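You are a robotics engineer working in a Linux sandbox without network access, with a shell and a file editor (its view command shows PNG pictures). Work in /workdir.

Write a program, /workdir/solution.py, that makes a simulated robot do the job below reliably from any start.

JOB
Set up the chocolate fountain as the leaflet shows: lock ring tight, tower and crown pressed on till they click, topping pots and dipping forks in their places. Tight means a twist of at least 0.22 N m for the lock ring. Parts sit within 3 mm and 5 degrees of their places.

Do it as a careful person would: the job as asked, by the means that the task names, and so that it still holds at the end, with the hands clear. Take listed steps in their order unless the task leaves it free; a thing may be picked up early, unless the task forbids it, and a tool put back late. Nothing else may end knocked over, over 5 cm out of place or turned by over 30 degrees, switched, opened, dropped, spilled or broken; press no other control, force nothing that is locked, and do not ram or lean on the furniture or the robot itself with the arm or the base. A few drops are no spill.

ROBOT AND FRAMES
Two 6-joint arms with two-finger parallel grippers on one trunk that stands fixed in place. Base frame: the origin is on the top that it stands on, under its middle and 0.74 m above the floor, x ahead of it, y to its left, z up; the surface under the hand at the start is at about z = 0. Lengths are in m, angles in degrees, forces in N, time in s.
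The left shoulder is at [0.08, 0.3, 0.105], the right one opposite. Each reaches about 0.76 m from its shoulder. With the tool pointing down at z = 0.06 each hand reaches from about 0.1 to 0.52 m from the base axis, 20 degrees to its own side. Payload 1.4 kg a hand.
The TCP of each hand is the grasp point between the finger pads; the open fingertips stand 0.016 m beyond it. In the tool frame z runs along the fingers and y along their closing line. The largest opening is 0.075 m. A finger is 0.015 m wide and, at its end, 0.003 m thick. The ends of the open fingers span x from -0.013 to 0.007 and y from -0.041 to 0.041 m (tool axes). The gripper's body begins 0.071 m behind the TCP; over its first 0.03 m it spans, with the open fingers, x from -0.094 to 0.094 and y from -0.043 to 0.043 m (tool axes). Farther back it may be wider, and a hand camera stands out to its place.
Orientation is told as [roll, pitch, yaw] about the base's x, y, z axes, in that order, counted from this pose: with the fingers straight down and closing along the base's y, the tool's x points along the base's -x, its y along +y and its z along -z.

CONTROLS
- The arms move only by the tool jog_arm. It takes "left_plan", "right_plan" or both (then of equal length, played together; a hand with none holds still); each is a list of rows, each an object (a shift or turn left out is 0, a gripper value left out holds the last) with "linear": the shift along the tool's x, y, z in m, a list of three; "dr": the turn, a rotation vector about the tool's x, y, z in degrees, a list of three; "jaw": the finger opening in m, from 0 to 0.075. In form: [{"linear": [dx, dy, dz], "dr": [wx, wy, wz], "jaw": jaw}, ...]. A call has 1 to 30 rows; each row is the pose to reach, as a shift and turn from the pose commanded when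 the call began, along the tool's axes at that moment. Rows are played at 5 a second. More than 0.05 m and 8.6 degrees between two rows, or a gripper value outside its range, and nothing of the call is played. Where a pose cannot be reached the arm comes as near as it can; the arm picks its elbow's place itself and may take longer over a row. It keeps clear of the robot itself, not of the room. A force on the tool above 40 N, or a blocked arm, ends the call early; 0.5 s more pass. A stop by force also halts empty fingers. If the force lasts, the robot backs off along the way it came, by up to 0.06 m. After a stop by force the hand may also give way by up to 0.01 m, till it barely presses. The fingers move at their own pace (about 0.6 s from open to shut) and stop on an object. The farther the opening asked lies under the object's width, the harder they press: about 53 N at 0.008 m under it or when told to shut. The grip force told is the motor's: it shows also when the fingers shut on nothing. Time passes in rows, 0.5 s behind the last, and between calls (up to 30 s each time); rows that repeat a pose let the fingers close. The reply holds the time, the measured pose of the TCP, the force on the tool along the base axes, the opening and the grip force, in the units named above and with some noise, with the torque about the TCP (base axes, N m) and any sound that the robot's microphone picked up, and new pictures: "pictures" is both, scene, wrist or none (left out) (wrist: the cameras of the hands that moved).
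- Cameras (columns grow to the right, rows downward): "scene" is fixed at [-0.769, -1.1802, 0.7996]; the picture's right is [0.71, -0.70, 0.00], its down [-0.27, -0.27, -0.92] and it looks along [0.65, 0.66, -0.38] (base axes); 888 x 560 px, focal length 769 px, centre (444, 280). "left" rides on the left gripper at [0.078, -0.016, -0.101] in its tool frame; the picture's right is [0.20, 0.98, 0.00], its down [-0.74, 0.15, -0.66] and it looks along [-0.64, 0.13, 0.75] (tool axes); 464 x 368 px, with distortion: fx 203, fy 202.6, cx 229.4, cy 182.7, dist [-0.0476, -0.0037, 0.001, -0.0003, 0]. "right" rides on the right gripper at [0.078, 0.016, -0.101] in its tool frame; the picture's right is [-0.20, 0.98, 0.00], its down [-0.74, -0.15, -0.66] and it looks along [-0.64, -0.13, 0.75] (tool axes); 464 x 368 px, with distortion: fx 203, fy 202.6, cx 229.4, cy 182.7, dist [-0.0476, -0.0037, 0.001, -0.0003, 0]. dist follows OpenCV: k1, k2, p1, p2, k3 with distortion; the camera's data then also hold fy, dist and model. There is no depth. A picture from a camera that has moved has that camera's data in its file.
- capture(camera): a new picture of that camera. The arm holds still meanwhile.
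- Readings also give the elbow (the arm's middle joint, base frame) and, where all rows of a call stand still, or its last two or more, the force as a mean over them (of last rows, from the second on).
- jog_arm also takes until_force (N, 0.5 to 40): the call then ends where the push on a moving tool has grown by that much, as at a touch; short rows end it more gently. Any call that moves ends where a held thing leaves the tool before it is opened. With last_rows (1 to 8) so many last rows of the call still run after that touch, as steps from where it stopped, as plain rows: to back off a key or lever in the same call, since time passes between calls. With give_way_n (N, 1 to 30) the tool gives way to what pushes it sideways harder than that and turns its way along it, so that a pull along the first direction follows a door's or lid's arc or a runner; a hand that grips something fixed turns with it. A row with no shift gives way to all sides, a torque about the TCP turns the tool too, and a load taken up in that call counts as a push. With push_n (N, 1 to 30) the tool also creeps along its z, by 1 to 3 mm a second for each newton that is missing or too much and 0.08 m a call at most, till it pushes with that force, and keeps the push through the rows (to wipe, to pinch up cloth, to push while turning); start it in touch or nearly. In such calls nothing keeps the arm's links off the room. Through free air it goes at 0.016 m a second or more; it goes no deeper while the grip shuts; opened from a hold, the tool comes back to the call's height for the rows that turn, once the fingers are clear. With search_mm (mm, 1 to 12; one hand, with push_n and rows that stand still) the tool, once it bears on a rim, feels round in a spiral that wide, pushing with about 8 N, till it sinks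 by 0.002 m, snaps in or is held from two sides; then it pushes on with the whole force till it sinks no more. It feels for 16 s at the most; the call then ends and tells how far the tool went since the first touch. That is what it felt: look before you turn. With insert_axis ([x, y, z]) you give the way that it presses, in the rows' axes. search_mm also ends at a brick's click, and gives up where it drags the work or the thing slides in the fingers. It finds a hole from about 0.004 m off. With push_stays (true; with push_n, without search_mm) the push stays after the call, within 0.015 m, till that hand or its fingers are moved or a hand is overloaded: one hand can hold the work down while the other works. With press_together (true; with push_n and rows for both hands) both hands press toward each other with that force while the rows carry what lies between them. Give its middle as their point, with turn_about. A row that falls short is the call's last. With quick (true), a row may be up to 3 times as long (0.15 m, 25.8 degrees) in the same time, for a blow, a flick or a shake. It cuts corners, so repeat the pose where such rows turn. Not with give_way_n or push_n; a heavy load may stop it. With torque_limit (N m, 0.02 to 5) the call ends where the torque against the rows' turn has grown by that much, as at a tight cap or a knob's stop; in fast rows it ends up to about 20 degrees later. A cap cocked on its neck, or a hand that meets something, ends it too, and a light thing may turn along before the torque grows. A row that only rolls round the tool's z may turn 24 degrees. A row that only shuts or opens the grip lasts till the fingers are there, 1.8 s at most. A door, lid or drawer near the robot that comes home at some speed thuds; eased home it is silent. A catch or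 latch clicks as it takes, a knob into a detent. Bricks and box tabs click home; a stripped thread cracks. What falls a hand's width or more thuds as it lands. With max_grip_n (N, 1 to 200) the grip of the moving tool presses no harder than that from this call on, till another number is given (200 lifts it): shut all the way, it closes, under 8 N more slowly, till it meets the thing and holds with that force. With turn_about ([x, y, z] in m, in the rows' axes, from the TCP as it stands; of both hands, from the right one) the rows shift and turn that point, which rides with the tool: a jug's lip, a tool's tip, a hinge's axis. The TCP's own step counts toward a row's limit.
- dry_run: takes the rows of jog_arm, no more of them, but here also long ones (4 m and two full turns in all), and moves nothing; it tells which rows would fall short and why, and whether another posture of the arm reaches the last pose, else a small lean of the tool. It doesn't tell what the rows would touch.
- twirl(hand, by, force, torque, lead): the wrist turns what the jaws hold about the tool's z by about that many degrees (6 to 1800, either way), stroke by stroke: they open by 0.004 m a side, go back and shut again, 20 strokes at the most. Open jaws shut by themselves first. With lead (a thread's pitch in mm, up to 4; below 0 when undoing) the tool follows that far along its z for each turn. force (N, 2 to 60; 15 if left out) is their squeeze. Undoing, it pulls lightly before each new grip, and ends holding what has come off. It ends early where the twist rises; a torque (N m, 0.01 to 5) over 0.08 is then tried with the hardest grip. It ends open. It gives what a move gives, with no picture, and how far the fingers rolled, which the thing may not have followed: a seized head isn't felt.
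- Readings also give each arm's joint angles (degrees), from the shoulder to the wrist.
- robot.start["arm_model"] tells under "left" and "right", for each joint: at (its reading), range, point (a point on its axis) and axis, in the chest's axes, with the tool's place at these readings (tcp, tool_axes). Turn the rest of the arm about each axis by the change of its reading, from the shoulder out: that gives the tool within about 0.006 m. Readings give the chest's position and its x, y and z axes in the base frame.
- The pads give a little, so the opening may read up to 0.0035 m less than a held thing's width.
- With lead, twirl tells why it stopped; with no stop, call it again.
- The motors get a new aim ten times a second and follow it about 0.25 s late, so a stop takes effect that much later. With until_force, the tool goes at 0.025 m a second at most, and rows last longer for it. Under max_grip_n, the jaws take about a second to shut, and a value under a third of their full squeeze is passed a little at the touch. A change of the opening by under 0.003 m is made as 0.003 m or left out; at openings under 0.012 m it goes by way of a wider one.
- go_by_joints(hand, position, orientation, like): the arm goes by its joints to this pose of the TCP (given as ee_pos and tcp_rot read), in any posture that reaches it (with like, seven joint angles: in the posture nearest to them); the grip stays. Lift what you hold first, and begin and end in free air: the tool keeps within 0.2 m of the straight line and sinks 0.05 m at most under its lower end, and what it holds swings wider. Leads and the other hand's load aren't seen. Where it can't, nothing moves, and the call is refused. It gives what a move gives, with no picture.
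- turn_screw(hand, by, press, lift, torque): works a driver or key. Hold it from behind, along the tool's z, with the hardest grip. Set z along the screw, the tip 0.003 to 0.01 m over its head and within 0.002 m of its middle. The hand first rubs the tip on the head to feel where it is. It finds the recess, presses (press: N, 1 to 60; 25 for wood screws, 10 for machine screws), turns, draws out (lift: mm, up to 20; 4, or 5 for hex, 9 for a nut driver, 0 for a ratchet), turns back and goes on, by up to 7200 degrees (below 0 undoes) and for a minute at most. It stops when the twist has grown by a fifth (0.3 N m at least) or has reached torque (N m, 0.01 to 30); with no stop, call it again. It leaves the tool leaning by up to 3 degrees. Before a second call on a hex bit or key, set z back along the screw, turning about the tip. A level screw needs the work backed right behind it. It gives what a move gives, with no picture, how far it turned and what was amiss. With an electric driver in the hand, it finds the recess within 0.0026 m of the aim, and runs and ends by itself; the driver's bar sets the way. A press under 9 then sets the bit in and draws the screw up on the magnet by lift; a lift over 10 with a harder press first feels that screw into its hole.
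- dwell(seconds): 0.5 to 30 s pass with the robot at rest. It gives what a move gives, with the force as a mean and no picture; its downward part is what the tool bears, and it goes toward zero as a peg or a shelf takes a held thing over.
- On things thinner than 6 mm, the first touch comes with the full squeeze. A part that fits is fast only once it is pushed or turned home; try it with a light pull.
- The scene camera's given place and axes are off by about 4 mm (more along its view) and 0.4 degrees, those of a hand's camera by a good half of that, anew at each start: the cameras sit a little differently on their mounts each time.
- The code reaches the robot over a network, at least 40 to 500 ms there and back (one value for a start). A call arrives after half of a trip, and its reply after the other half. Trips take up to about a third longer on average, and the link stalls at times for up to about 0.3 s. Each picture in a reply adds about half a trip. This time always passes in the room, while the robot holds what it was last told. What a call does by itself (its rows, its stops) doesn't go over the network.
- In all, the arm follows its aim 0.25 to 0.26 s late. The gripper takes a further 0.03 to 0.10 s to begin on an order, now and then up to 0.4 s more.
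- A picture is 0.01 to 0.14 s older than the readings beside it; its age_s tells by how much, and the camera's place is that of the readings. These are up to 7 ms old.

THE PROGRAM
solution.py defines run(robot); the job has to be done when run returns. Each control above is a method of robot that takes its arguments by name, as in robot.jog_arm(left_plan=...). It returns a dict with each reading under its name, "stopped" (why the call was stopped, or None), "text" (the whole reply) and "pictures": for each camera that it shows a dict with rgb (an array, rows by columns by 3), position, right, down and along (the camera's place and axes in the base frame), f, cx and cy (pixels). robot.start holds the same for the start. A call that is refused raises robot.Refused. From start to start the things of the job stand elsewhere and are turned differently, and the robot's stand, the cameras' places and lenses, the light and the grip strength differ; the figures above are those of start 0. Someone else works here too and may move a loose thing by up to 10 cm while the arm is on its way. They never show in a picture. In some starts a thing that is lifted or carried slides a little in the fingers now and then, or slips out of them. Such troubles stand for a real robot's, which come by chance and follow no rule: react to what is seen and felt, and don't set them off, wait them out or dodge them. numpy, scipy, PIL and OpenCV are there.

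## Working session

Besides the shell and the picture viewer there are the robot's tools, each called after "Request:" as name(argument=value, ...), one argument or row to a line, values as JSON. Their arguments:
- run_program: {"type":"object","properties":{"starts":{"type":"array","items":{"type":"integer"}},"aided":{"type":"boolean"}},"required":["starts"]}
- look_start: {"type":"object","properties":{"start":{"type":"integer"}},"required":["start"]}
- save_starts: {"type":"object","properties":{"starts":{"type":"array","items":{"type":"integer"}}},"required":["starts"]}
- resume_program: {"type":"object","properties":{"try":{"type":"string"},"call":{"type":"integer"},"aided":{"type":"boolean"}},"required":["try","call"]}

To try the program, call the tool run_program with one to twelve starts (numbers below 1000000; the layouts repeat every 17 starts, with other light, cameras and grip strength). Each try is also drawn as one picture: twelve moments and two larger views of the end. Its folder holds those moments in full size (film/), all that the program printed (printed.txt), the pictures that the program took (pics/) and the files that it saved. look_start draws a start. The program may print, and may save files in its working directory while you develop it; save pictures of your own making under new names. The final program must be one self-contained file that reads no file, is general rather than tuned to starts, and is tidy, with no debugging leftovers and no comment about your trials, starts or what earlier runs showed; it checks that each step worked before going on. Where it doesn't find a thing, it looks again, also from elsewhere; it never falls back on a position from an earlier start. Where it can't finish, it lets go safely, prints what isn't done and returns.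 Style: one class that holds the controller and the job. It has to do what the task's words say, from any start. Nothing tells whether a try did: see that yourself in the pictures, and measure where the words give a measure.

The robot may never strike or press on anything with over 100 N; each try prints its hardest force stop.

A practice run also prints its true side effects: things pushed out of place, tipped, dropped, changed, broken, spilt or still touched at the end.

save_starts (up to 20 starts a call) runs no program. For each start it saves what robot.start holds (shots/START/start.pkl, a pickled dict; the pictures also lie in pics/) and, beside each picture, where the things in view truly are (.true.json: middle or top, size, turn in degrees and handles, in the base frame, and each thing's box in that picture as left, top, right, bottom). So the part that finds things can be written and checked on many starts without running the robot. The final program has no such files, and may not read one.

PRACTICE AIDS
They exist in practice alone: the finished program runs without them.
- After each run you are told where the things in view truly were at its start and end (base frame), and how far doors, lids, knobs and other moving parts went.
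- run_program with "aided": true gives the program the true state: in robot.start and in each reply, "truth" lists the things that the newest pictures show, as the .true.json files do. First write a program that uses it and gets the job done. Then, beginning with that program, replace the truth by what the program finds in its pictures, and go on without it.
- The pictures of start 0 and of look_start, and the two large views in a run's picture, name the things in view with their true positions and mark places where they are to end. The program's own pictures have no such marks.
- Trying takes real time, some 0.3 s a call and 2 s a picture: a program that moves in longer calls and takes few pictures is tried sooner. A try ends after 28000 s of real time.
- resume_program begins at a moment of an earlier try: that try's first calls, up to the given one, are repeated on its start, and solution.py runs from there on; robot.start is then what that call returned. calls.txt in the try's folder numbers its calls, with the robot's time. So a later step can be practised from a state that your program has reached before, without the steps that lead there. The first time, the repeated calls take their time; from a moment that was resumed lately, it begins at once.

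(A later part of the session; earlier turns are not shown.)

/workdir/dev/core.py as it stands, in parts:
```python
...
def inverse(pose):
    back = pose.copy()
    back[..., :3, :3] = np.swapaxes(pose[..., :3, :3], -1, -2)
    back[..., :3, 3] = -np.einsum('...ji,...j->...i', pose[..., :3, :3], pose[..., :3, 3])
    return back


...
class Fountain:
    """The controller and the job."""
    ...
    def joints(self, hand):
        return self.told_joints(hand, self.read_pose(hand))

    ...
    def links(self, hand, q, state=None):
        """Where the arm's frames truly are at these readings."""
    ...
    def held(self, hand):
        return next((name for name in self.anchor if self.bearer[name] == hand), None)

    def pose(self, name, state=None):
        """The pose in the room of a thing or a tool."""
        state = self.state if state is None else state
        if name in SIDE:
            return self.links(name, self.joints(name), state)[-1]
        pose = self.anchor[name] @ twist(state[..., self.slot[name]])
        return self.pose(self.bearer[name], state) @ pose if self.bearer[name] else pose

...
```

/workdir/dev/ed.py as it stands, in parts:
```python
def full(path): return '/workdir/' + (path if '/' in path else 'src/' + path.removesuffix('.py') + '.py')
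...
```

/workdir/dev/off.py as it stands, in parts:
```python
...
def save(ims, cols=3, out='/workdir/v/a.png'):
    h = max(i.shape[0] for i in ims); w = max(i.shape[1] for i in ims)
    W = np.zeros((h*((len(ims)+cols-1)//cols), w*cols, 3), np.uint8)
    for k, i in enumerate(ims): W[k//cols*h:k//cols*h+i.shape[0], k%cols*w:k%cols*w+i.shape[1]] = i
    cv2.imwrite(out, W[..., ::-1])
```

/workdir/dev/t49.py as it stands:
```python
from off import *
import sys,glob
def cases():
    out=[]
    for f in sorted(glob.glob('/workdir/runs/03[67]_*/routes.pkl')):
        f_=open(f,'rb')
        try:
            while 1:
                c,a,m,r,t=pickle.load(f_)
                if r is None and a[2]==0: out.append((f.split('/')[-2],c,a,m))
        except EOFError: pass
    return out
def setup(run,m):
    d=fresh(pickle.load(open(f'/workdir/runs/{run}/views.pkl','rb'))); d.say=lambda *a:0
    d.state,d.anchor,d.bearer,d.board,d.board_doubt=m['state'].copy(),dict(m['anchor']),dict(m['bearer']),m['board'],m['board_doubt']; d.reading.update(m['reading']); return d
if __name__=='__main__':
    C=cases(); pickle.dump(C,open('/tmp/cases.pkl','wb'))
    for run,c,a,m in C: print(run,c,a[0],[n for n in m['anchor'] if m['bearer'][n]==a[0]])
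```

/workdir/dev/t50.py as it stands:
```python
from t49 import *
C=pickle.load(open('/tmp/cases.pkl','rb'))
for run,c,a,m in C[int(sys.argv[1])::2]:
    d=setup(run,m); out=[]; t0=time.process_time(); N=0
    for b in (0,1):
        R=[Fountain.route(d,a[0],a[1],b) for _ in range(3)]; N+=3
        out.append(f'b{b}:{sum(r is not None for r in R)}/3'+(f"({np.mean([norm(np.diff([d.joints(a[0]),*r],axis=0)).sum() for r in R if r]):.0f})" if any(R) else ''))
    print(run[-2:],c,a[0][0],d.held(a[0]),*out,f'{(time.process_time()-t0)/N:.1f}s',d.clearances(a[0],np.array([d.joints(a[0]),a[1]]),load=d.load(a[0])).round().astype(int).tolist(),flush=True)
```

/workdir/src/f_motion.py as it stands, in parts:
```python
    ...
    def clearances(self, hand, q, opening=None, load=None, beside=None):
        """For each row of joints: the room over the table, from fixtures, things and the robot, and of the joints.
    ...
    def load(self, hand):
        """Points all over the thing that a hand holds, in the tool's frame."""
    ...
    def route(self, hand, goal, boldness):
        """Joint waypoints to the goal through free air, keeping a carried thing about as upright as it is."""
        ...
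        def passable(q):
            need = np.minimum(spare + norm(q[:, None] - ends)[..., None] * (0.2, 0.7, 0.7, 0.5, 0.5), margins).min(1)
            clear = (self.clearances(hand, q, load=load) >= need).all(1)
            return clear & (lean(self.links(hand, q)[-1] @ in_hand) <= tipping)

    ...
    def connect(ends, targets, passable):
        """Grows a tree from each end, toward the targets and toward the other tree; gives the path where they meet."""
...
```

```bash
cd /workdir/dev; sed -i 's/for b in (0,1)/for b in (2,3)/; s/    d=setup(run,m); out/    if "pot" not in str(setup(run,m).held(a[0])): continue\n    d=setup(run,m); out/' t50.py; (timeout 570 python t50.py 0 > /tmp/a.txt 2>&1 & timeout 570 python t50.py 1 > /tmp/b.txt 2>&1; wait); cat /tmp/a.txt /tmp/b.txt | cut -c1-60
```

```text
81 446 l white pot b2:0/3 b3:0/3 3.2s [[-7, 26, 33, 613, 121
81 508 l pink pot b2:1/3(103) b3:3/3(87) 1.3s [[-2, 50, 33, 
83 491 l pink pot b2:2/3(189) b3:1/3(142) 2.3s [[-1, 31, 33,
88 432 l white pot b2:0/3 b3:0/3 2.9s [[-3, 16, 33, 604, 103
69 455 l white pot b2:2/3(193) b3:2/3(191) 3.2s [[-3, 40, 33
81 472 l white pot b2:0/3 b3:0/3 2.6s [[-3, 109, 33, 623, 82
86 483 l white pot b2:0/3 b3:1/3(196) 2.4s [[-1, 66, 33, 545
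88 493 l pink pot b2:1/3(167) b3:3/3(165) 2.9s [[-4, 108, 33
```

```bash
cd /workdir/dev; cat > t52.py <<'E'
from t49 import *
C=pickle.load(open('/tmp/cases.pkl','rb'))
for run,c,a,m in C:
    if (run[-2:],c) not in (('81',446),('88',432),('86',483),('81',472)): continue
    d=setup(run,m); h=a[0]; n=d.held(h); load=d.load(h); ih=inverse(d.pose(h))@d.pose(n); start=d.joints(h); ends=np.array([start,a[1]])
    log=[]
    def spy(ends,targets,passable):
        def p(q):
            ok=passable(q); log.append((q,ok)); return ok
        print(run,c,'targets',len(targets),'passable',passable(targets).sum(),'base',d.pose('base')[:3,3], 'goal',(d.links(h,a[1])[-1]@ih)[:3,3])
        return Fountain.connect(ends,targets,p)
    d.connect=spy; r=Fountain.route(d,h,a[1],3)
    Q=np.vstack([q for q,_ in log]); ok=np.concatenate([o for _,o in log]); P=d.links(h,Q)[-1]@ih
    im=np.full((700,900,3),255,np.uint8); f=lambda p:(int(500-p[1]),int(650-p[0]))
    cl=d.clearances(h,Q[::3],load=load); why=(cl-[-22,8,8,14,14]).argmin(1); col=[(255,0,0),(255,150,0),(200,0,200),(0,0,255),(0,180,180)]
    for p,o,w,k in zip(P[::3],ok[::3],why,cl): cv2.circle(im,f(p[:3,3]),1,(0,170,0) if o else col[w] if (k-[-22,8,8,14,14]).min()<0 else (90,90,90),-1)
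    for k in d.anchor: cv2.circle(im,f(d.pose(k)[:3,3]),int(d.model[k].radius),(0,0,0),1)
    cv2.circle(im,f((d.links(h,a[1])[-1]@ih)[:3,3]),23,(0,0,255),2); globals().setdefault('ims',[]).append(im[50:,:750])
save(ims,2)
E
python t52.py
```

```text
037_start81 446 targets 600 passable 124 base [234.   33.3   8. ] goal [169.9 -78.7  41. ]
037_start81 472 targets 600 passable 77 base [235.3  32.9   8. ] goal [171.  -78.9  41. ]
037_start86 483 targets 600 passable 131 base [251. 117.   8.] goal [140.6 183.7  41. ]
037_start88 432 targets 600 passable 126 base [240.9  65.5   8. ] goal [201.7 -57.4  41. ]
```

View /workdir/v/a.png

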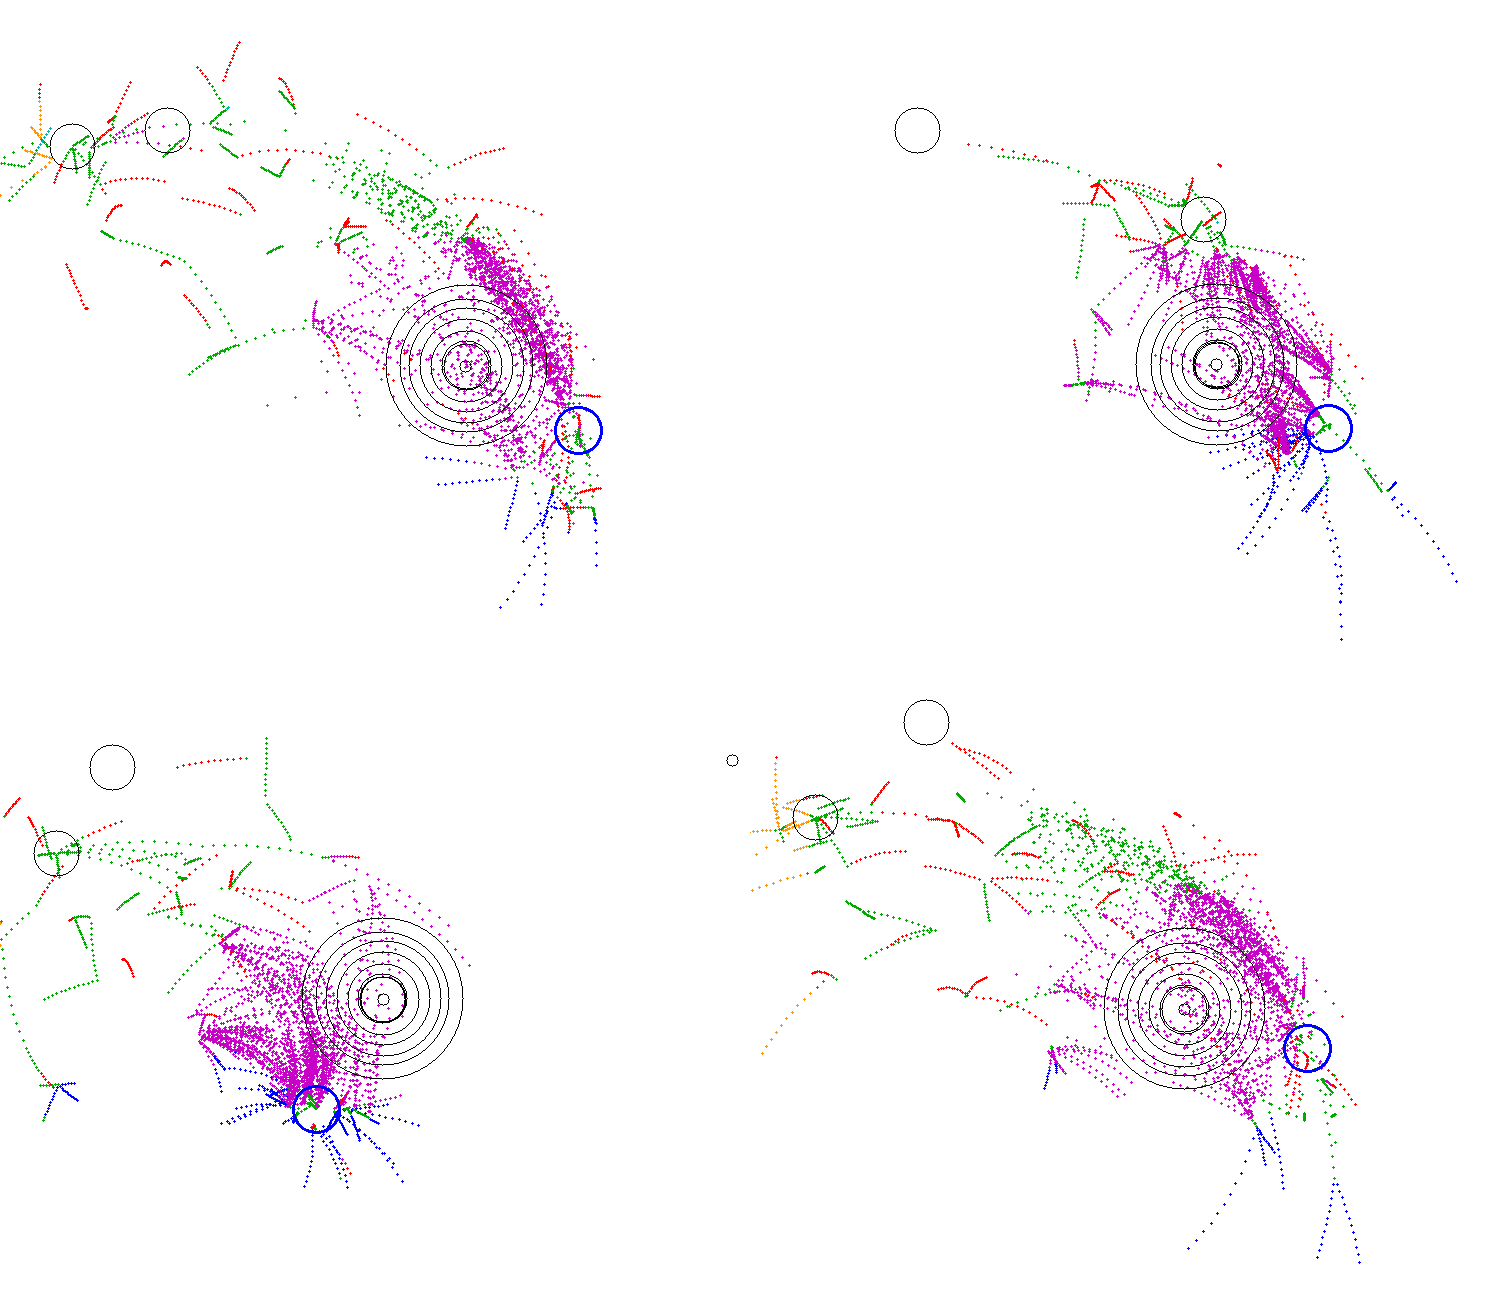

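```bash
cd /workdir; wc -l src/*.py; cat src/a_head.py src/b_shapes.py src/c_math.py src/d_init.py
```

```text
   48 src/a_head.py
   49 src/b_shapes.py
  156 src/c_math.py
  222 src/d_init.py
  268 src/e_vision.py
  251 src/f_motion.py
  243 src/g_find.py
   94 src/h_plan.py
  347 src/i_handle.py
   79 src/j_job.py
    4 src/z_run.py
 1761 total
"""Sets up the chocolate fountain in the leaflet's order.

Lengths are in mm, angles in degrees and poses are 4 x 4 matrices. Every thing
has a shape model whose edges are fitted to the hand cameras' pictures. One
Kalman filter turns these fits into the things' poses and the arms' errors.
"""
from collections import Counter
from itertools import chain
from types import SimpleNamespace

import cv2
import numpy as np
from scipy.sparse.csgraph import dijkstra
from scipy.spatial.transform import Rotation

SIDE = {'left': 1, 'right': -1}
OTHER = {'left': 'right', 'right': 'left'}
UPPER_ARM, FOREARM, ELBOW_BEND, WRIST = 264.0, 252.24, 13.76, 74.0
TCP = (44.0, 0.0, 166.4)
JOINT_LOW = np.array([-148, -88, 26, -88, 2, -118])
JOINT_HIGH = np.array([173, 118, 175, 88, 178, 118])
GIVE = np.array([0.75, 0.78, 0.75, 2, 4, 6])  # degrees per N m
MAST = ((50, 0, 0), (-120, 0, 550))
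OPEN = 75.0
BOARD = 8.0
BOARD_HALF = (170, 430)
PEG = (65, -135, 0)  # where the auger stands on the board
FAR = 75
EASY = 11
LIFT = 45.0
PITCH = 2.0
TIGHT = 0.5
PARKED = np.array([-15, -35, 85, 70, 90, 0.0])

# An arm's errors in the filter: joint offsets, sag of four joints per N m, the
# foot's pose, the camera's pose, and what is left over at the present posture.
OFFSETS, SAG, FOOT, MOUNT, REST = (slice(0, 6), slice(6, 10), slice(10, 16),
                                   slice(16, 22), slice(22, 28))
ARM_MEAN = np.r_[np.zeros(6), 0.05, 0.1, 0.35, 1.0, np.zeros(18)]
ARM_SPREAD = np.r_[0.7, 1, 1, 3, 3, 3, 0.06, 0.12, 0.3, 0.5, 6, 4, 3, 0.5, 0.7, 0.3,
                   2, 2, 2, 0.3, 0.3, 0.3, 0.6, 0.6, 0.6, 0.15, 0.15, 0.15]
SCALE_SPREAD = 0.6  # per cent, of how large a thing looks

# A finger in slices along the tool's z: z, least x, thickness.
FINGER = ((16, -7, 3), (8, -13, 4.5), (0, -20, 6), (-10, -31, 8.5), (-20, -42, 12),
          (-33, -60, 17), (-45, -100, 22), (-58, -100, 25), (-70, -48, 25))
FINGER_EDGE = 6.0

# Round bodies are closed (radius, height) outlines: up the outside, down the inside.
HOUSING = [(0, 9), (67.6, 9), (60.2, 64.9), (56.4, 69.2), (7.06, 69.2), (7.06, 87), (2.9, 87),
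           (2.9, 100), (0.8, 103), (0, 103)]
SEAT = [(29, 9), (29, 15.8), (25.9, 15.8), (25.9, 9)]
HOLE = [(11.3, 44.6), (11.3, 44.9), (5.7, 44.9), (5.7, 44.6)]
BASIN = [(8.7, 0), (59, 0), (65.6, 2), (70.3, 5.8), (73.3, 11.3), (77.8, 28.8), (81.6, 29.6), (81.6, 30),
         (76.3, 30), (71, 11.5), (68.5, 7), (64.5, 4.2), (59, 3.2), (8.7, 3.2)]
RING = [(8.5, 0), (23.5, 0), (23.5, 13), (12.6, 13), (13.1, 17), (11.6, 22), (8.5, 22)]
AUGER = [(0, 0), (6.3, 0), (6.3, 13.5), (4.5, 13.5), (4.5, 106), (6.3, 106), (6.3, 121), (4, 124), (0, 124)]
TOWER = [(14.2, 0), (23, 0), (23, 34.8), (20.5, 34.8), (20.5, 64.9), (18, 64.9), (18, 94.8), (15.5, 94.8),
         (15.5, 120), (13.2, 120)]
LARGE = [(58, 0), (57.2, 5.5), (53.8, 10), (48.3, 13.9), (39, 17.1), (23.7, 18.8), (23.7, 29),
         (20.9, 29), (20.9, 17)]
MEDIUM = [(47, 0), (46, 5.8), (43.6, 9.3), (39.6, 12.5), (33, 15.5), (21.1, 16.7), (21.1, 27),
          (18.4, 27), (18.4, 15)]
SMALL = [(36, 0), (35.3, 5.4), (33.7, 8.4), (30.3, 11.7), (26.1, 13.2), (18.6, 14.5), (18.6, 25),
         (15.9, 25), (15.9, 13)]
CROWN = [(16.2, 0), (18.6, 0), (18.6, 11.5), (25, 20.8), (24.7, 21), (16.4, 11.4), (12.1, 11.4),
         (12.1, 8), (16.2, 8)]
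POT = [(0, 0), (22.9, 0), (23.5, 32), (21.3, 32), (21.3, 24.5), (0, 24.5)]
FORK = [(0, 0), (1.6, 0), (1.6, 64), (3.8, 64), (5.9, 69.7), (6, 101.7), (3.9, 105), (0, 105)]

SEATS = {'white pot': (-124.3, 34.5), 'pink pot': (-124.3, -34.5)}
HOLES = {'yellow fork': (125.4, 40), 'teal fork': (125.4, 0), 'red fork': (125.4, -40)}
SOUGHT = ['basin', 'auger', 'large tier', 'medium tier', 'small tier', 'lock ring', 'pink pot', *HOLES,
          'tower', 'crown', 'white pot']
STACKED = ['large tier', 'medium tier', 'small tier', 'crown']
# Things that can lie on their sides: the lean of the axis, and the height of its middle.
LYING = {'tower': (94.8, 20.9), 'auger': (90, 12.2), **dict.fromkeys(HOLES, (86.4, 4.9))}
SHAPES = {
    'base': dict(outline=HOUSING, colour='pink',
                 extras=[(SEAT, at) for at in SEATS.values()] + [(HOLE, at) for at in HOLES.values()],
                 boxes=[((-160, -72, 0), (160, 72, 9), 20), ((108.4, -58, 9), (142.4, 58, 44.6), 0)]),
    'basin': dict(outline=BASIN, colour='pale'),
    'lock ring': dict(outline=RING, colour='dark'),
    'auger': dict(outline=AUGER, colour='pale', helix=(12.05, 15, 106, 17.6)),
    'tower': dict(outline=TOWER, colour='pale'),
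    'large tier': dict(outline=LARGE, colour='pale'),
    'medium tier': dict(outline=MEDIUM, colour='pale'),
    'small tier': dict(outline=SMALL, colour='pale'),
    'crown': dict(outline=CROWN, colour='pale'),
    'white pot': dict(outline=POT, colour='pale'),
    'pink pot': dict(outline=POT, colour='pink'),
    'yellow fork': dict(outline=FORK, colour='yellow'),
    'teal fork': dict(outline=FORK, colour='teal'),
    'red fork': dict(outline=FORK, colour='red'),
}


def twist(v):
    """Poses from rows of a shift and a rotation vector."""
    v = np.asarray(v, float)
    pose = shift(v[..., 0], v[..., 1], v[..., 2])
    turns = Rotation.from_rotvec(v[..., 3:].reshape(-1, 3), degrees=True)
    pose[..., :3, :3] = turns.as_matrix().reshape(v.shape[:-1] + (3, 3))
    return pose


def untwist(pose):
    turns = Rotation.from_matrix(pose[..., :3, :3].reshape(-1, 3, 3)).as_rotvec(degrees=True)
    return np.concatenate([pose[..., :3, 3], turns.reshape(pose.shape[:-2] + (3,))], -1)


def shift(x, y, z):
    pose = np.tile(np.eye(4), np.broadcast(x, y, z).shape + (1, 1))
    pose[..., 0, 3], pose[..., 1, 3], pose[..., 2, 3] = x, y, z
    return pose


def turn(axis, angle):
    i, j = {'x': (1, 2), 'y': (2, 0), 'z': (0, 1)}[axis]
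    pose = np.tile(np.eye(4), np.shape(angle) + (1, 1))
    pose[..., i, i] = pose[..., j, j] = cos(angle)
    pose[..., j, i], pose[..., i, j] = sin(angle), -sin(angle)
    return pose


def inverse(pose):
    back = pose.copy()
    back[..., :3, :3] = np.swapaxes(pose[..., :3, :3], -1, -2)
    back[..., :3, 3] = -np.einsum('...ji,...j->...i', pose[..., :3, :3], pose[..., :3, 3])
    return back


def carry(pose, points):
    """Rows of points, moved by one pose or by each of many."""
    return points @ np.swapaxes(pose[..., :3, :3], -1, -2) + pose[..., None, :3, 3]


def lean(pose):
    """The angle between a pose's z and the vertical."""
    return np.degrees(np.arccos(np.clip(pose[..., 2, 2], -1, 1)))


def sin(angle):
    return np.sin(np.radians(angle))


def cos(angle):
    return np.cos(np.radians(angle))


def atan(y, x):
    return np.degrees(np.arctan2(y, x))


def norm(v):
    return np.sqrt(np.einsum('...i,...i', v, v))


def to_segment(points, a, b):
    a, along = np.asarray(a, float), np.subtract(b, a)
    share = np.clip((points - a) @ along / (along @ along), 0, 1)
    return norm(points - a - share[..., None] * along)



def up(height, pose):
    return shift(0, 0, height) @ pose


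def nudge(pose, by):
    """Poses shifted along the room's axes and turned about them."""
    origin = shift(pose[..., 0, 3], pose[..., 1, 3], pose[..., 2, 3])
    return origin @ twist(by) @ inverse(origin) @ pose


def respin(pose, like):
    """A pose turned about its own z to come nearest to another."""
    between = inverse(pose) @ like
    return pose @ turn('z', atan(between[..., 1, 0] - between[..., 0, 1], between[..., 0, 0] + between[..., 1, 1]))


def weave(table, pivot=0.0):
    """The poses over its place and the pushes, row by row, of a thing that tilts about a point on its axis."""
    aside, height, tilt, push = (np.interp(np.arange(table[0][-1] + 1), table[0], row) for row in table[1:])
    return shift(aside, 0, height + pivot) @ turn('y', tilt) @ shift(0, 0, -pivot), push


def pinch(height, tilt, depth=10):
    """A tool's pose in a round thing's frame: its axis passes the fingers `depth` beyond the TCP.

    A positive tilt lowers the camera's side.
    """
    return shift(0, 0, height) @ turn('y', 180 - tilt) @ shift(0, 0, -depth)


def grips(width, opening, poses):
    return [SimpleNamespace(width=width, opening=opening, pose=pose, cost=cost) for pose, cost in poses]


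# The ways to take each thing, with what speaks against each.
PRESSING = {
    'tower': grips(31, 56, [(pinch(105, tilt), tilt / 20) for tilt in (25, 35, 45)]),
    'crown': grips(49, 70, [(pinch(18, tilt, 6), abs(tilt - 25) / 10) for tilt in (15, 25, 35)]),
}
GRIPS = {
    'basin': grips(6, 32, [(shift(0, 76.5 * side, 24) @ turn('x', -15 * side) @ pinch(0, tilt, 4), tilt / 10)
                           for side in (-1, 1) for tilt in (0, 15, 30)]),
    'lock ring': grips(46.8, 68, [(pinch(8.5, 0), 0), (pinch(10, 15), 4)]),
    'auger': grips(12.8, 36, [(pinch(116, tilt), abs(tilt - 30) / 10) for tilt in (20, 30, 40, 50)])
    + grips(12.8, 36, [(pinch(114, tilt, 9), 4) for tilt in (-40, -25, 60, 70, 80)]),
    'tower': PRESSING['tower']
    + [grip for height, width in ((20, 46), (50, 41), (80, 36), (107, 31))
       for grip in grips(width, width + 22, [(pinch(height, tilt, 6), abs(tilt - 45) / 15 + abs(height - 75) / 20)
                                             for tilt in (-110, -95, -75, -60, 55, 65, 75, 85, 95, 110, 125)])],
    'large tier': grips(47.2, 68, [(pinch(27, tilt), abs(tilt - 40) / 10) for tilt in (0, 20, 30, 40, 50)]),
    'medium tier': grips(42.2, 64, [(pinch(25, tilt), abs(tilt - 30) / 10) for tilt in (0, 20, 30, 40)]),
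    'small tier': grips(37.4, 60, [(pinch(23, tilt), abs(tilt - 30) / 10) for tilt in (0, 20, 30, 40)]),
    'crown': PRESSING['crown'] + grips(49, 70, [(pinch(18, 0, 6), 3)]),
    **dict.fromkeys(SEATS, grips(47, 66, [(pinch(23, tilt, 8), abs(tilt) / 15) for tilt in (-15, 0, 15, 30, 40)])),
    **dict.fromkeys(HOLES, grips(12, 30, [(pinch(88, tilt, 6), abs(tilt) / 15) for tilt in (-20, 0, 15, 30, 45, 60)])
                    + grips(12, 30, [(pinch(82, tilt, 12), 6) for tilt in (-60, 65, 80)])),
}


def berth(at, clear, gates, end=0):
    """Where a thing goes, and heights above that: where it's free to go sideways, where it's
    lined up just over each narrow part, and where it's let go."""
    return SimpleNamespace(at=at, clear=clear, gates=gates, end=end)


# The places on the base, in the leaflet's order. A tier slides its last way by itself.
PLACES = {
    'basin': berth((0, 0, 70), 43, (21,)),
    'lock ring': berth((0, 0, 73), 40, (18,), 6),
    'auger': berth((0, 0, 88), 25, (19,)),
    'tower': berth((0, 0, 87), 133, (111, 12)),
    'large tier': berth((0, 0, 105), 116, (64, 33), 33),
    'medium tier': berth((0, 0, 137), 84, (59, 33), 33),
    'small tier': berth((0, 0, 169), 52, (31,), 20),
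    'crown': berth((0, 0, 199.3), 22, (12,)),
    **{name: berth((*at, 10), 20, (11, 2), 2) for name, at in SEATS.items()},
    **{name: berth((*at, 12.4), 46, (37,)) for name, at in HOLES.items()},
}
# Where to try a narrow part: how far aside, and at what angle to the camera's line of sight.
TRIALS = [(0, 0), (1.6, 0), (1.6, 180), (1.6, 90), (1.6, 270), (3.2, 0), (3.2, 180),
          (2.8, 55), (2.8, 235), (2.8, 125), (2.8, 305)]
# Ways into a narrow part: at some rows, the shift aside, the height, the tilt to that side and the push.
HOOKING = ((0, 1, 4, 11, 14, 21, 24), (2.5, 2.5, 2.5, -4, -4, -1, 0), (31, 31, 24.5, 23.5, 22, 19, 19),
           (14, 14, 14, 14, 14, 0, 0), (0, 0, 0, 0, 1.5, 2.5, 2.5))
PROPPING = ((0, 7, 12, 15, 17), (0, 0, 6, 6, 6), (26, 7, 5, 0, 0), (0, 0, 1.2, 1.2, 1.2), (0, 0, 0, 1, 1))
MOUTH = 13.0  # how far up in the small tier its bore begins


class Fountain:
    """The controller and the job."""

    def __init__(self, robot):
        self.robot = robot
        self.reading = dict(robot.start)
        self.random = np.random.default_rng(0)
        self.model = {name: self.build(**shape) for name, shape in SHAPES.items()}
        self.aim = {hand: self.read_pose(hand) for hand in SIDE}
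        self.mount = {hand: inverse(self.aim[hand]) @ self.told_camera(robot.start['pictures'][hand])
                      for hand in SIDE}
        self.jaw = dict.fromkeys(SIDE, OPEN)
        self.lag = {hand: np.zeros(6) for hand in SIDE}
        self.give = {hand: np.zeros(6) for hand in SIDE}
        self.anchor, self.bearer, self.last_seen, self.hold, self.tries = {}, {}, {}, {}, Counter()
        self.board, self.board_doubt = np.array([345.0, 30, 0]), 50.0
        self.wood = dict.fromkeys(SIDE, np.float32([0.21, -0.32]))
        self.sounds, self.detour, self.witness, self.taken_from = '', False, None, None
        self.slot, size = {}, 0
        for name in [*SIDE, *SHAPES]:
            count = len(ARM_MEAN) if name in SIDE else 6
            self.slot[name], size = np.arange(size, size + count), size + count
        self.scale = {name: size + index for index, name in enumerate(SHAPES)}
        self.state = np.zeros(size + len(SHAPES))
        self.spread = np.diag(np.r_[np.zeros(size + 1), np.full(len(SHAPES) - 1, SCALE_SPREAD ** 2)])
        self.posture = {hand: self.joints(hand) for hand in SIDE}
        for hand in SIDE:
            self.state[self.slot[hand]] = ARM_MEAN
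            self.reset(self.slot[hand], np.diag(ARM_SPREAD ** 2))

    # ---- Kinematics ----

    def read_pose(self, hand):
        """The tool's pose as the motors tell it."""
        roll, pitch, yaw = self.reading[hand + '_tcp_rot']
        place = 1000 * np.array(self.reading[hand + '_ee_pos'])
        return shift(*place) @ turn('z', yaw) @ turn('y', pitch) @ turn('x', roll) @ turn('y', 180)

    def opening(self, hand):
        return 1000 * self.reading[hand + '_finger_gap']

    def joints(self, hand):
        return self.told_joints(hand, self.read_pose(hand))

    @staticmethod
    def chain(hand, q, foot=np.eye(4)):
        """The frames of the shoulder, the elbow, the two wrist joints and the tool."""
        side = SIDE[hand]
        q = np.moveaxis(np.asarray(q, float), -1, 0)
        shoulder = shift(60, 300 * side, 105) @ foot @ turn('z', -side * q[0]) @ shift(20, 0, 0)
        elbow = shoulder @ turn('y', q[1]) @ shift(0, 0, UPPER_ARM)
        wrist = elbow @ turn('y', q[2] - ELBOW_BEND) @ shift(0, 0, FOREARM)
        swivel = wrist @ turn('y', q[3] + ELBOW_BEND) @ shift(0, 0, WRIST)
        tool = swivel @ turn('x', side * (90 - q[4])) @ turn('z', -side * q[5]) @ shift(*TCP)
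        return shoulder, elbow, wrist, swivel, tool

    @staticmethod
    def told_joints(hand, tool):
        """The joint angles at which the motors would tell these tool poses."""
        side = SIDE[hand]
        x, y, z = np.moveaxis((tool @ shift(*np.negative(TCP)))[..., :3, 3] - (60, 300 * side, 105), -1, 0)
        heading = atan(y, x)
        local = turn('z', -heading) @ tool
        pitch = atan(local[..., 0, 2], local[..., 2, 2]) % 360
        swivel = np.degrees(np.arcsin(np.clip(local[..., 1, 2], -1, 1)))
        out, up = np.hypot(x, y) - 20 - WRIST * sin(pitch), z - WRIST * cos(pitch)
        bend = (out ** 2 + up ** 2 - UPPER_ARM ** 2 - FOREARM ** 2) / (2 * UPPER_ARM * FOREARM)
        bend = np.degrees(np.arccos(np.clip(bend, -1, 1)))
        shoulder = atan(out, up) - atan(FOREARM * sin(bend), UPPER_ARM + FOREARM * cos(bend))
        elbow = bend + ELBOW_BEND
        return np.stack([-side * heading, shoulder, elbow, pitch - shoulder - elbow, 90 + side * swivel,
                         -side * atan(local[..., 1, 0], local[..., 1, 1])], -1)

    def links(self, hand, q, state=None):
        """Where the arm's frames truly are at these readings."""
        errors = (self.state if state is None else state)[..., self.slot[hand]]
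        q = np.asarray(q, float)
        pitch = q[..., 1:4].sum(-1)
        wrist = (0.98 + 0.6 * sin(q[..., 4])) * sin(pitch)
        elbow = wrist + 4.57 * sin(q[..., 1] + q[..., 2] - ELBOW_BEND)
        loads = np.stack([elbow + 7.9 * sin(q[..., 1]), elbow, wrist, 0.6 * cos(pitch) * -cos(q[..., 4])], -1)
        true = q + errors[..., OFFSETS]
        true[..., 1:5] += errors[..., SAG] * loads
        *frames, tool = self.chain(hand, true, twist(errors[..., FOOT]))
        return (*frames, tool @ twist(errors[..., REST]))

    def solve(self, hand, tool):
        """The readings at which the tool truly has these poses."""
        q = self.told_joints(hand, tool)
        for _ in range(3):
            q = self.told_joints(hand, self.chain(hand, q)[-1] @ inverse(self.links(hand, q)[-1]) @ tool)
        return q

    def joint_room(self, hand, q):
        """How far the joints are from their limits, both as read and truly, and the wrist from above the foot."""
        offsets = self.state[self.slot[hand]][OFFSETS]
        room = np.minimum(q + np.minimum(offsets, 0) - JOINT_LOW, JOINT_HIGH - q - np.maximum(offsets, 0)).min(-1)
        out = sin(np.cumsum(q[..., 1:4], -1) - (0, ELBOW_BEND, 0)) @ (UPPER_ARM, FOREARM, WRIST)
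        return np.minimum(room, out / 4)

    # ---- Shape models ----

    @staticmethod
    def build(outline, colour, extras=(), boxes=(), helix=None):
        """A thing's edges, its surfaces and its distance fields."""
        curves, normals, cones, sides, fields = [], [], [], [], []
        for body, (x, y) in [(outline, (0, 0)), *extras]:
            corners = np.array(body, float)
            steps = np.roll(corners, -1, 0) - corners
            ways = steps / norm(steps)[:, None]
            for (r, z), (dr, dz), way, before in zip(corners, steps, ways, np.roll(ways, 1, 0)):
                if r > 2:
                    around = np.linspace(0, 360, int(6.3 * r))
                    curves.append(np.c_[x + r * cos(around), y + r * sin(around), z + 0 * around])
                    faces = np.array([way, before if way @ before > cos(38) else -way])
                    normals.append(carry(turn('z', around[1:]), np.c_[faces[:, 1], (0, 0), -faces[:, 0]]))
                if r + dr / 2 > 0:
                    cones.append((x, y, r, z, dr, dz or 0.01))
                if dz > 1.5:
                    shares = np.arange(1, np.hypot(dr, dz) - 0.5) / np.hypot(dr, dz)
                    sides += [(x, y, r + dr * s, z + dz * s, dr / dz) for s in shares]
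            solid = np.zeros((2 * int(corners[:, 1].max() + 2 * FAR), 2 * int(corners[:, 0].max() + FAR)), np.uint8)
            cv2.fillPoly(solid, [np.int32(np.round(2 * (corners + (0, FAR))))], 1)
            if body is outline:
                z, r = np.argwhere(solid).T / 2 - [[FAR], [0]]
                picks = np.searchsorted(np.cumsum(r), np.linspace(0, r.sum(), 42)[1:-1])
                around = 137.5 * np.arange(40)
                spots = np.c_[r[picks] * cos(around), r[picks] * sin(around), z[picks]]
            if helix:
                solid[2 * (FAR + helix[1]):2 * (FAR + helix[2]), :int(2 * helix[0])] = 1
            fields.append(((x, y), cv2.distanceTransform(1 - solid, cv2.DIST_L2, 5) / 2 - 3.0 * solid))
        for (x0, y0, z0), (x1, y1, z1), trim in boxes:
            lines = [((x0 + trim, y, z1), (x1 - trim, y, z1)) for y in (y0, y1)]
            lines += [((x, y0 + trim, z1), (x, y1 - trim, z1)) for x in (x0, x1)]
            lines += [((x, y, z0), (x, y, z1)) for x in (x0, x1) for y in (y0, y1) if not trim]
            curves += [np.linspace(a, b, int(norm(np.subtract(b, a)) / 2)) for a, b in lines]
        if helix:
            r, low, high, pitch = helix
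            z = np.arange(low, high, pitch / 6.3 / r)
            curves.append(np.c_[r * cos(360 * z / pitch), r * sin(360 * z / pitch), z])
        points = np.vstack([(c[1:] + c[:-1]) / 2 for c in curves])
        tangents = np.vstack([np.diff(c, axis=0) for c in curves])
        normals = np.vstack(normals)
        normals = np.vstack([normals, np.zeros((len(points) - len(normals), 2, 3))])
        radius, height = np.max(outline, 0)
        middle = np.array([0, 0, height / 2])
        return SimpleNamespace(points=points, tangents=tangents / norm(tangents)[:, None], normals=normals,
                               cones=np.array(cones),
                               sides=np.array(sides), boxes=[box[:2] for box in boxes], fields=fields,
                               radius=radius, height=height, middle=middle,
                               extent=norm(points - middle).max() + 5, colour=colour, spots=spots,
                               helix=helix)

    def gap(self, name, points):
        """The distance of points in a thing's frame from that thing, exact up to FAR."""
        model, gaps = self.model[name], []
        for (x, y), field in model.fields:
            row = np.clip(2 * (points[:, 2] + FAR) + 0.5, 0, field.shape[0] - 1)
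            column = np.clip(2 * np.hypot(points[:, 0] - x, points[:, 1] - y) + 0.5, 0, field.shape[1] - 1)
            gaps.append(field[row.astype(int), column.astype(int)])
        gaps += [norm(points - np.clip(points, low, high)) for low, high in model.boxes]
        return np.min(gaps, 0)

    def hides(self, name, points, eye):
        """Which points the thing hides from the eye, all in the thing's frame."""
        model = self.model[name]
        length = norm(eye - points)
        ray = (eye - points) / length[:, None]
        x, y, r, z, dr, dz = model.cones.T
        px, py, pz = points[:, :1] - x, points[:, 1:2] - y, points[:, 2:] - z
        wide, widening = r + pz * dr / dz, ray[:, 2:] * dr / dz
        a = ray[:, :1] ** 2 + ray[:, 1:2] ** 2 - widening ** 2 + 1e-12
        b = px * ray[:, :1] + py * ray[:, 1:2] - wide * widening
        square = b * b - a * (px * px + py * py - wide * wide)
        hidden = np.zeros(len(points), bool)
        for sign in (-1, 1):
            far = (sign * np.sqrt(np.maximum(square, 0)) - b) / a
            share = (pz + far * ray[:, 2:]) / dz
            hidden |= ((square > 0) & (far > 1.5) & (far < length[:, None]) & (share > 0) & (share < 1)).any(1)
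        for low, high in model.boxes:
            one, other = (np.add(low, 0.4) - points) / (ray + 1e-9), (np.add(high, -0.4) - points) / (ray + 1e-9)
            enters, leaves = np.minimum(one, other).max(1), np.maximum(one, other).min(1)
            hidden |= (enters < leaves) & (leaves > 0) & (enters < length)
        if model.helix:
            r, low, high, pitch = model.helix
            path = points[:, None] + np.linspace(1.5, 45, 30)[:, None] * ray[:, None]
            phase = np.floor(path[..., 2] / pitch - np.unwrap(np.arctan2(path[..., 1], path[..., 0])) / (2 * np.pi))
            within = (norm(path[..., :2]) < r) & (path[..., 2] > low) & (path[..., 2] < high)
            hidden |= (within[:, 1:] & (np.diff(phase) != 0)).any(1)
        return hidden

    def edges(self, name, seen, camera=None):
        """Points and tangents of the edges that show when the thing is at `seen` before a camera.

        Given the camera's pose, edges behind other things are left out too.
        """
        model = self.model[name]
        eye = inverse(seen)[:3, 3]
        stride = max(1, round(norm(eye - model.middle) / 160))
        x, y, r, z, slope = model.sides[::stride].T
        grazing = (r + slope * (eye[2] - z)) / (np.hypot(eye[0] - x, eye[1] - y) + 1e-9)
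        facing = (model.normals[::stride] * (eye - model.points[::stride])[:, None]).sum(-1)
        rim = facing.prod(1) <= 0
        points, tangents = [model.points[::stride][rim]], [model.tangents[::stride][rim]]
        for sign in (-1, 1):
            at = atan(eye[1] - y, eye[0] - x) + sign * np.degrees(np.arccos(np.clip(grazing, -1, 1)))
            points.append(np.c_[x + r * cos(at), y + r * sin(at), z][abs(grazing) < 0.98])
            tangents.append(np.c_[slope * cos(at), slope * sin(at), np.ones(len(z))][abs(grazing) < 0.98])
        points, tangents = np.vstack(points), np.vstack(tangents)
        shows = np.flatnonzero(~self.hides(name, points, eye))
        local = carry(seen, points[shows])
        cells = np.floor(80 * local[:, :2] / np.maximum(local[:, 2:], 1)) @ (1, 100000)
        shows = shows[np.sort(np.unique(cells, return_index=True)[1])]
        points, tangents = points[shows], tangents[shows]
        for other in self.anchor if camera is not None else ():
            into = inverse(self.pose(other)) @ camera
            near = to_segment(self.model[other].middle, into[:3, 3], carry(into @ seen, model.middle[None])[0])
            if other != name and near < model.extent + self.model[other].extent:
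                shows = ~self.hides(other, carry(into @ seen, points), into[:3, 3])
                points, tangents = points[shows], tangents[shows]
        return points, tangents
```

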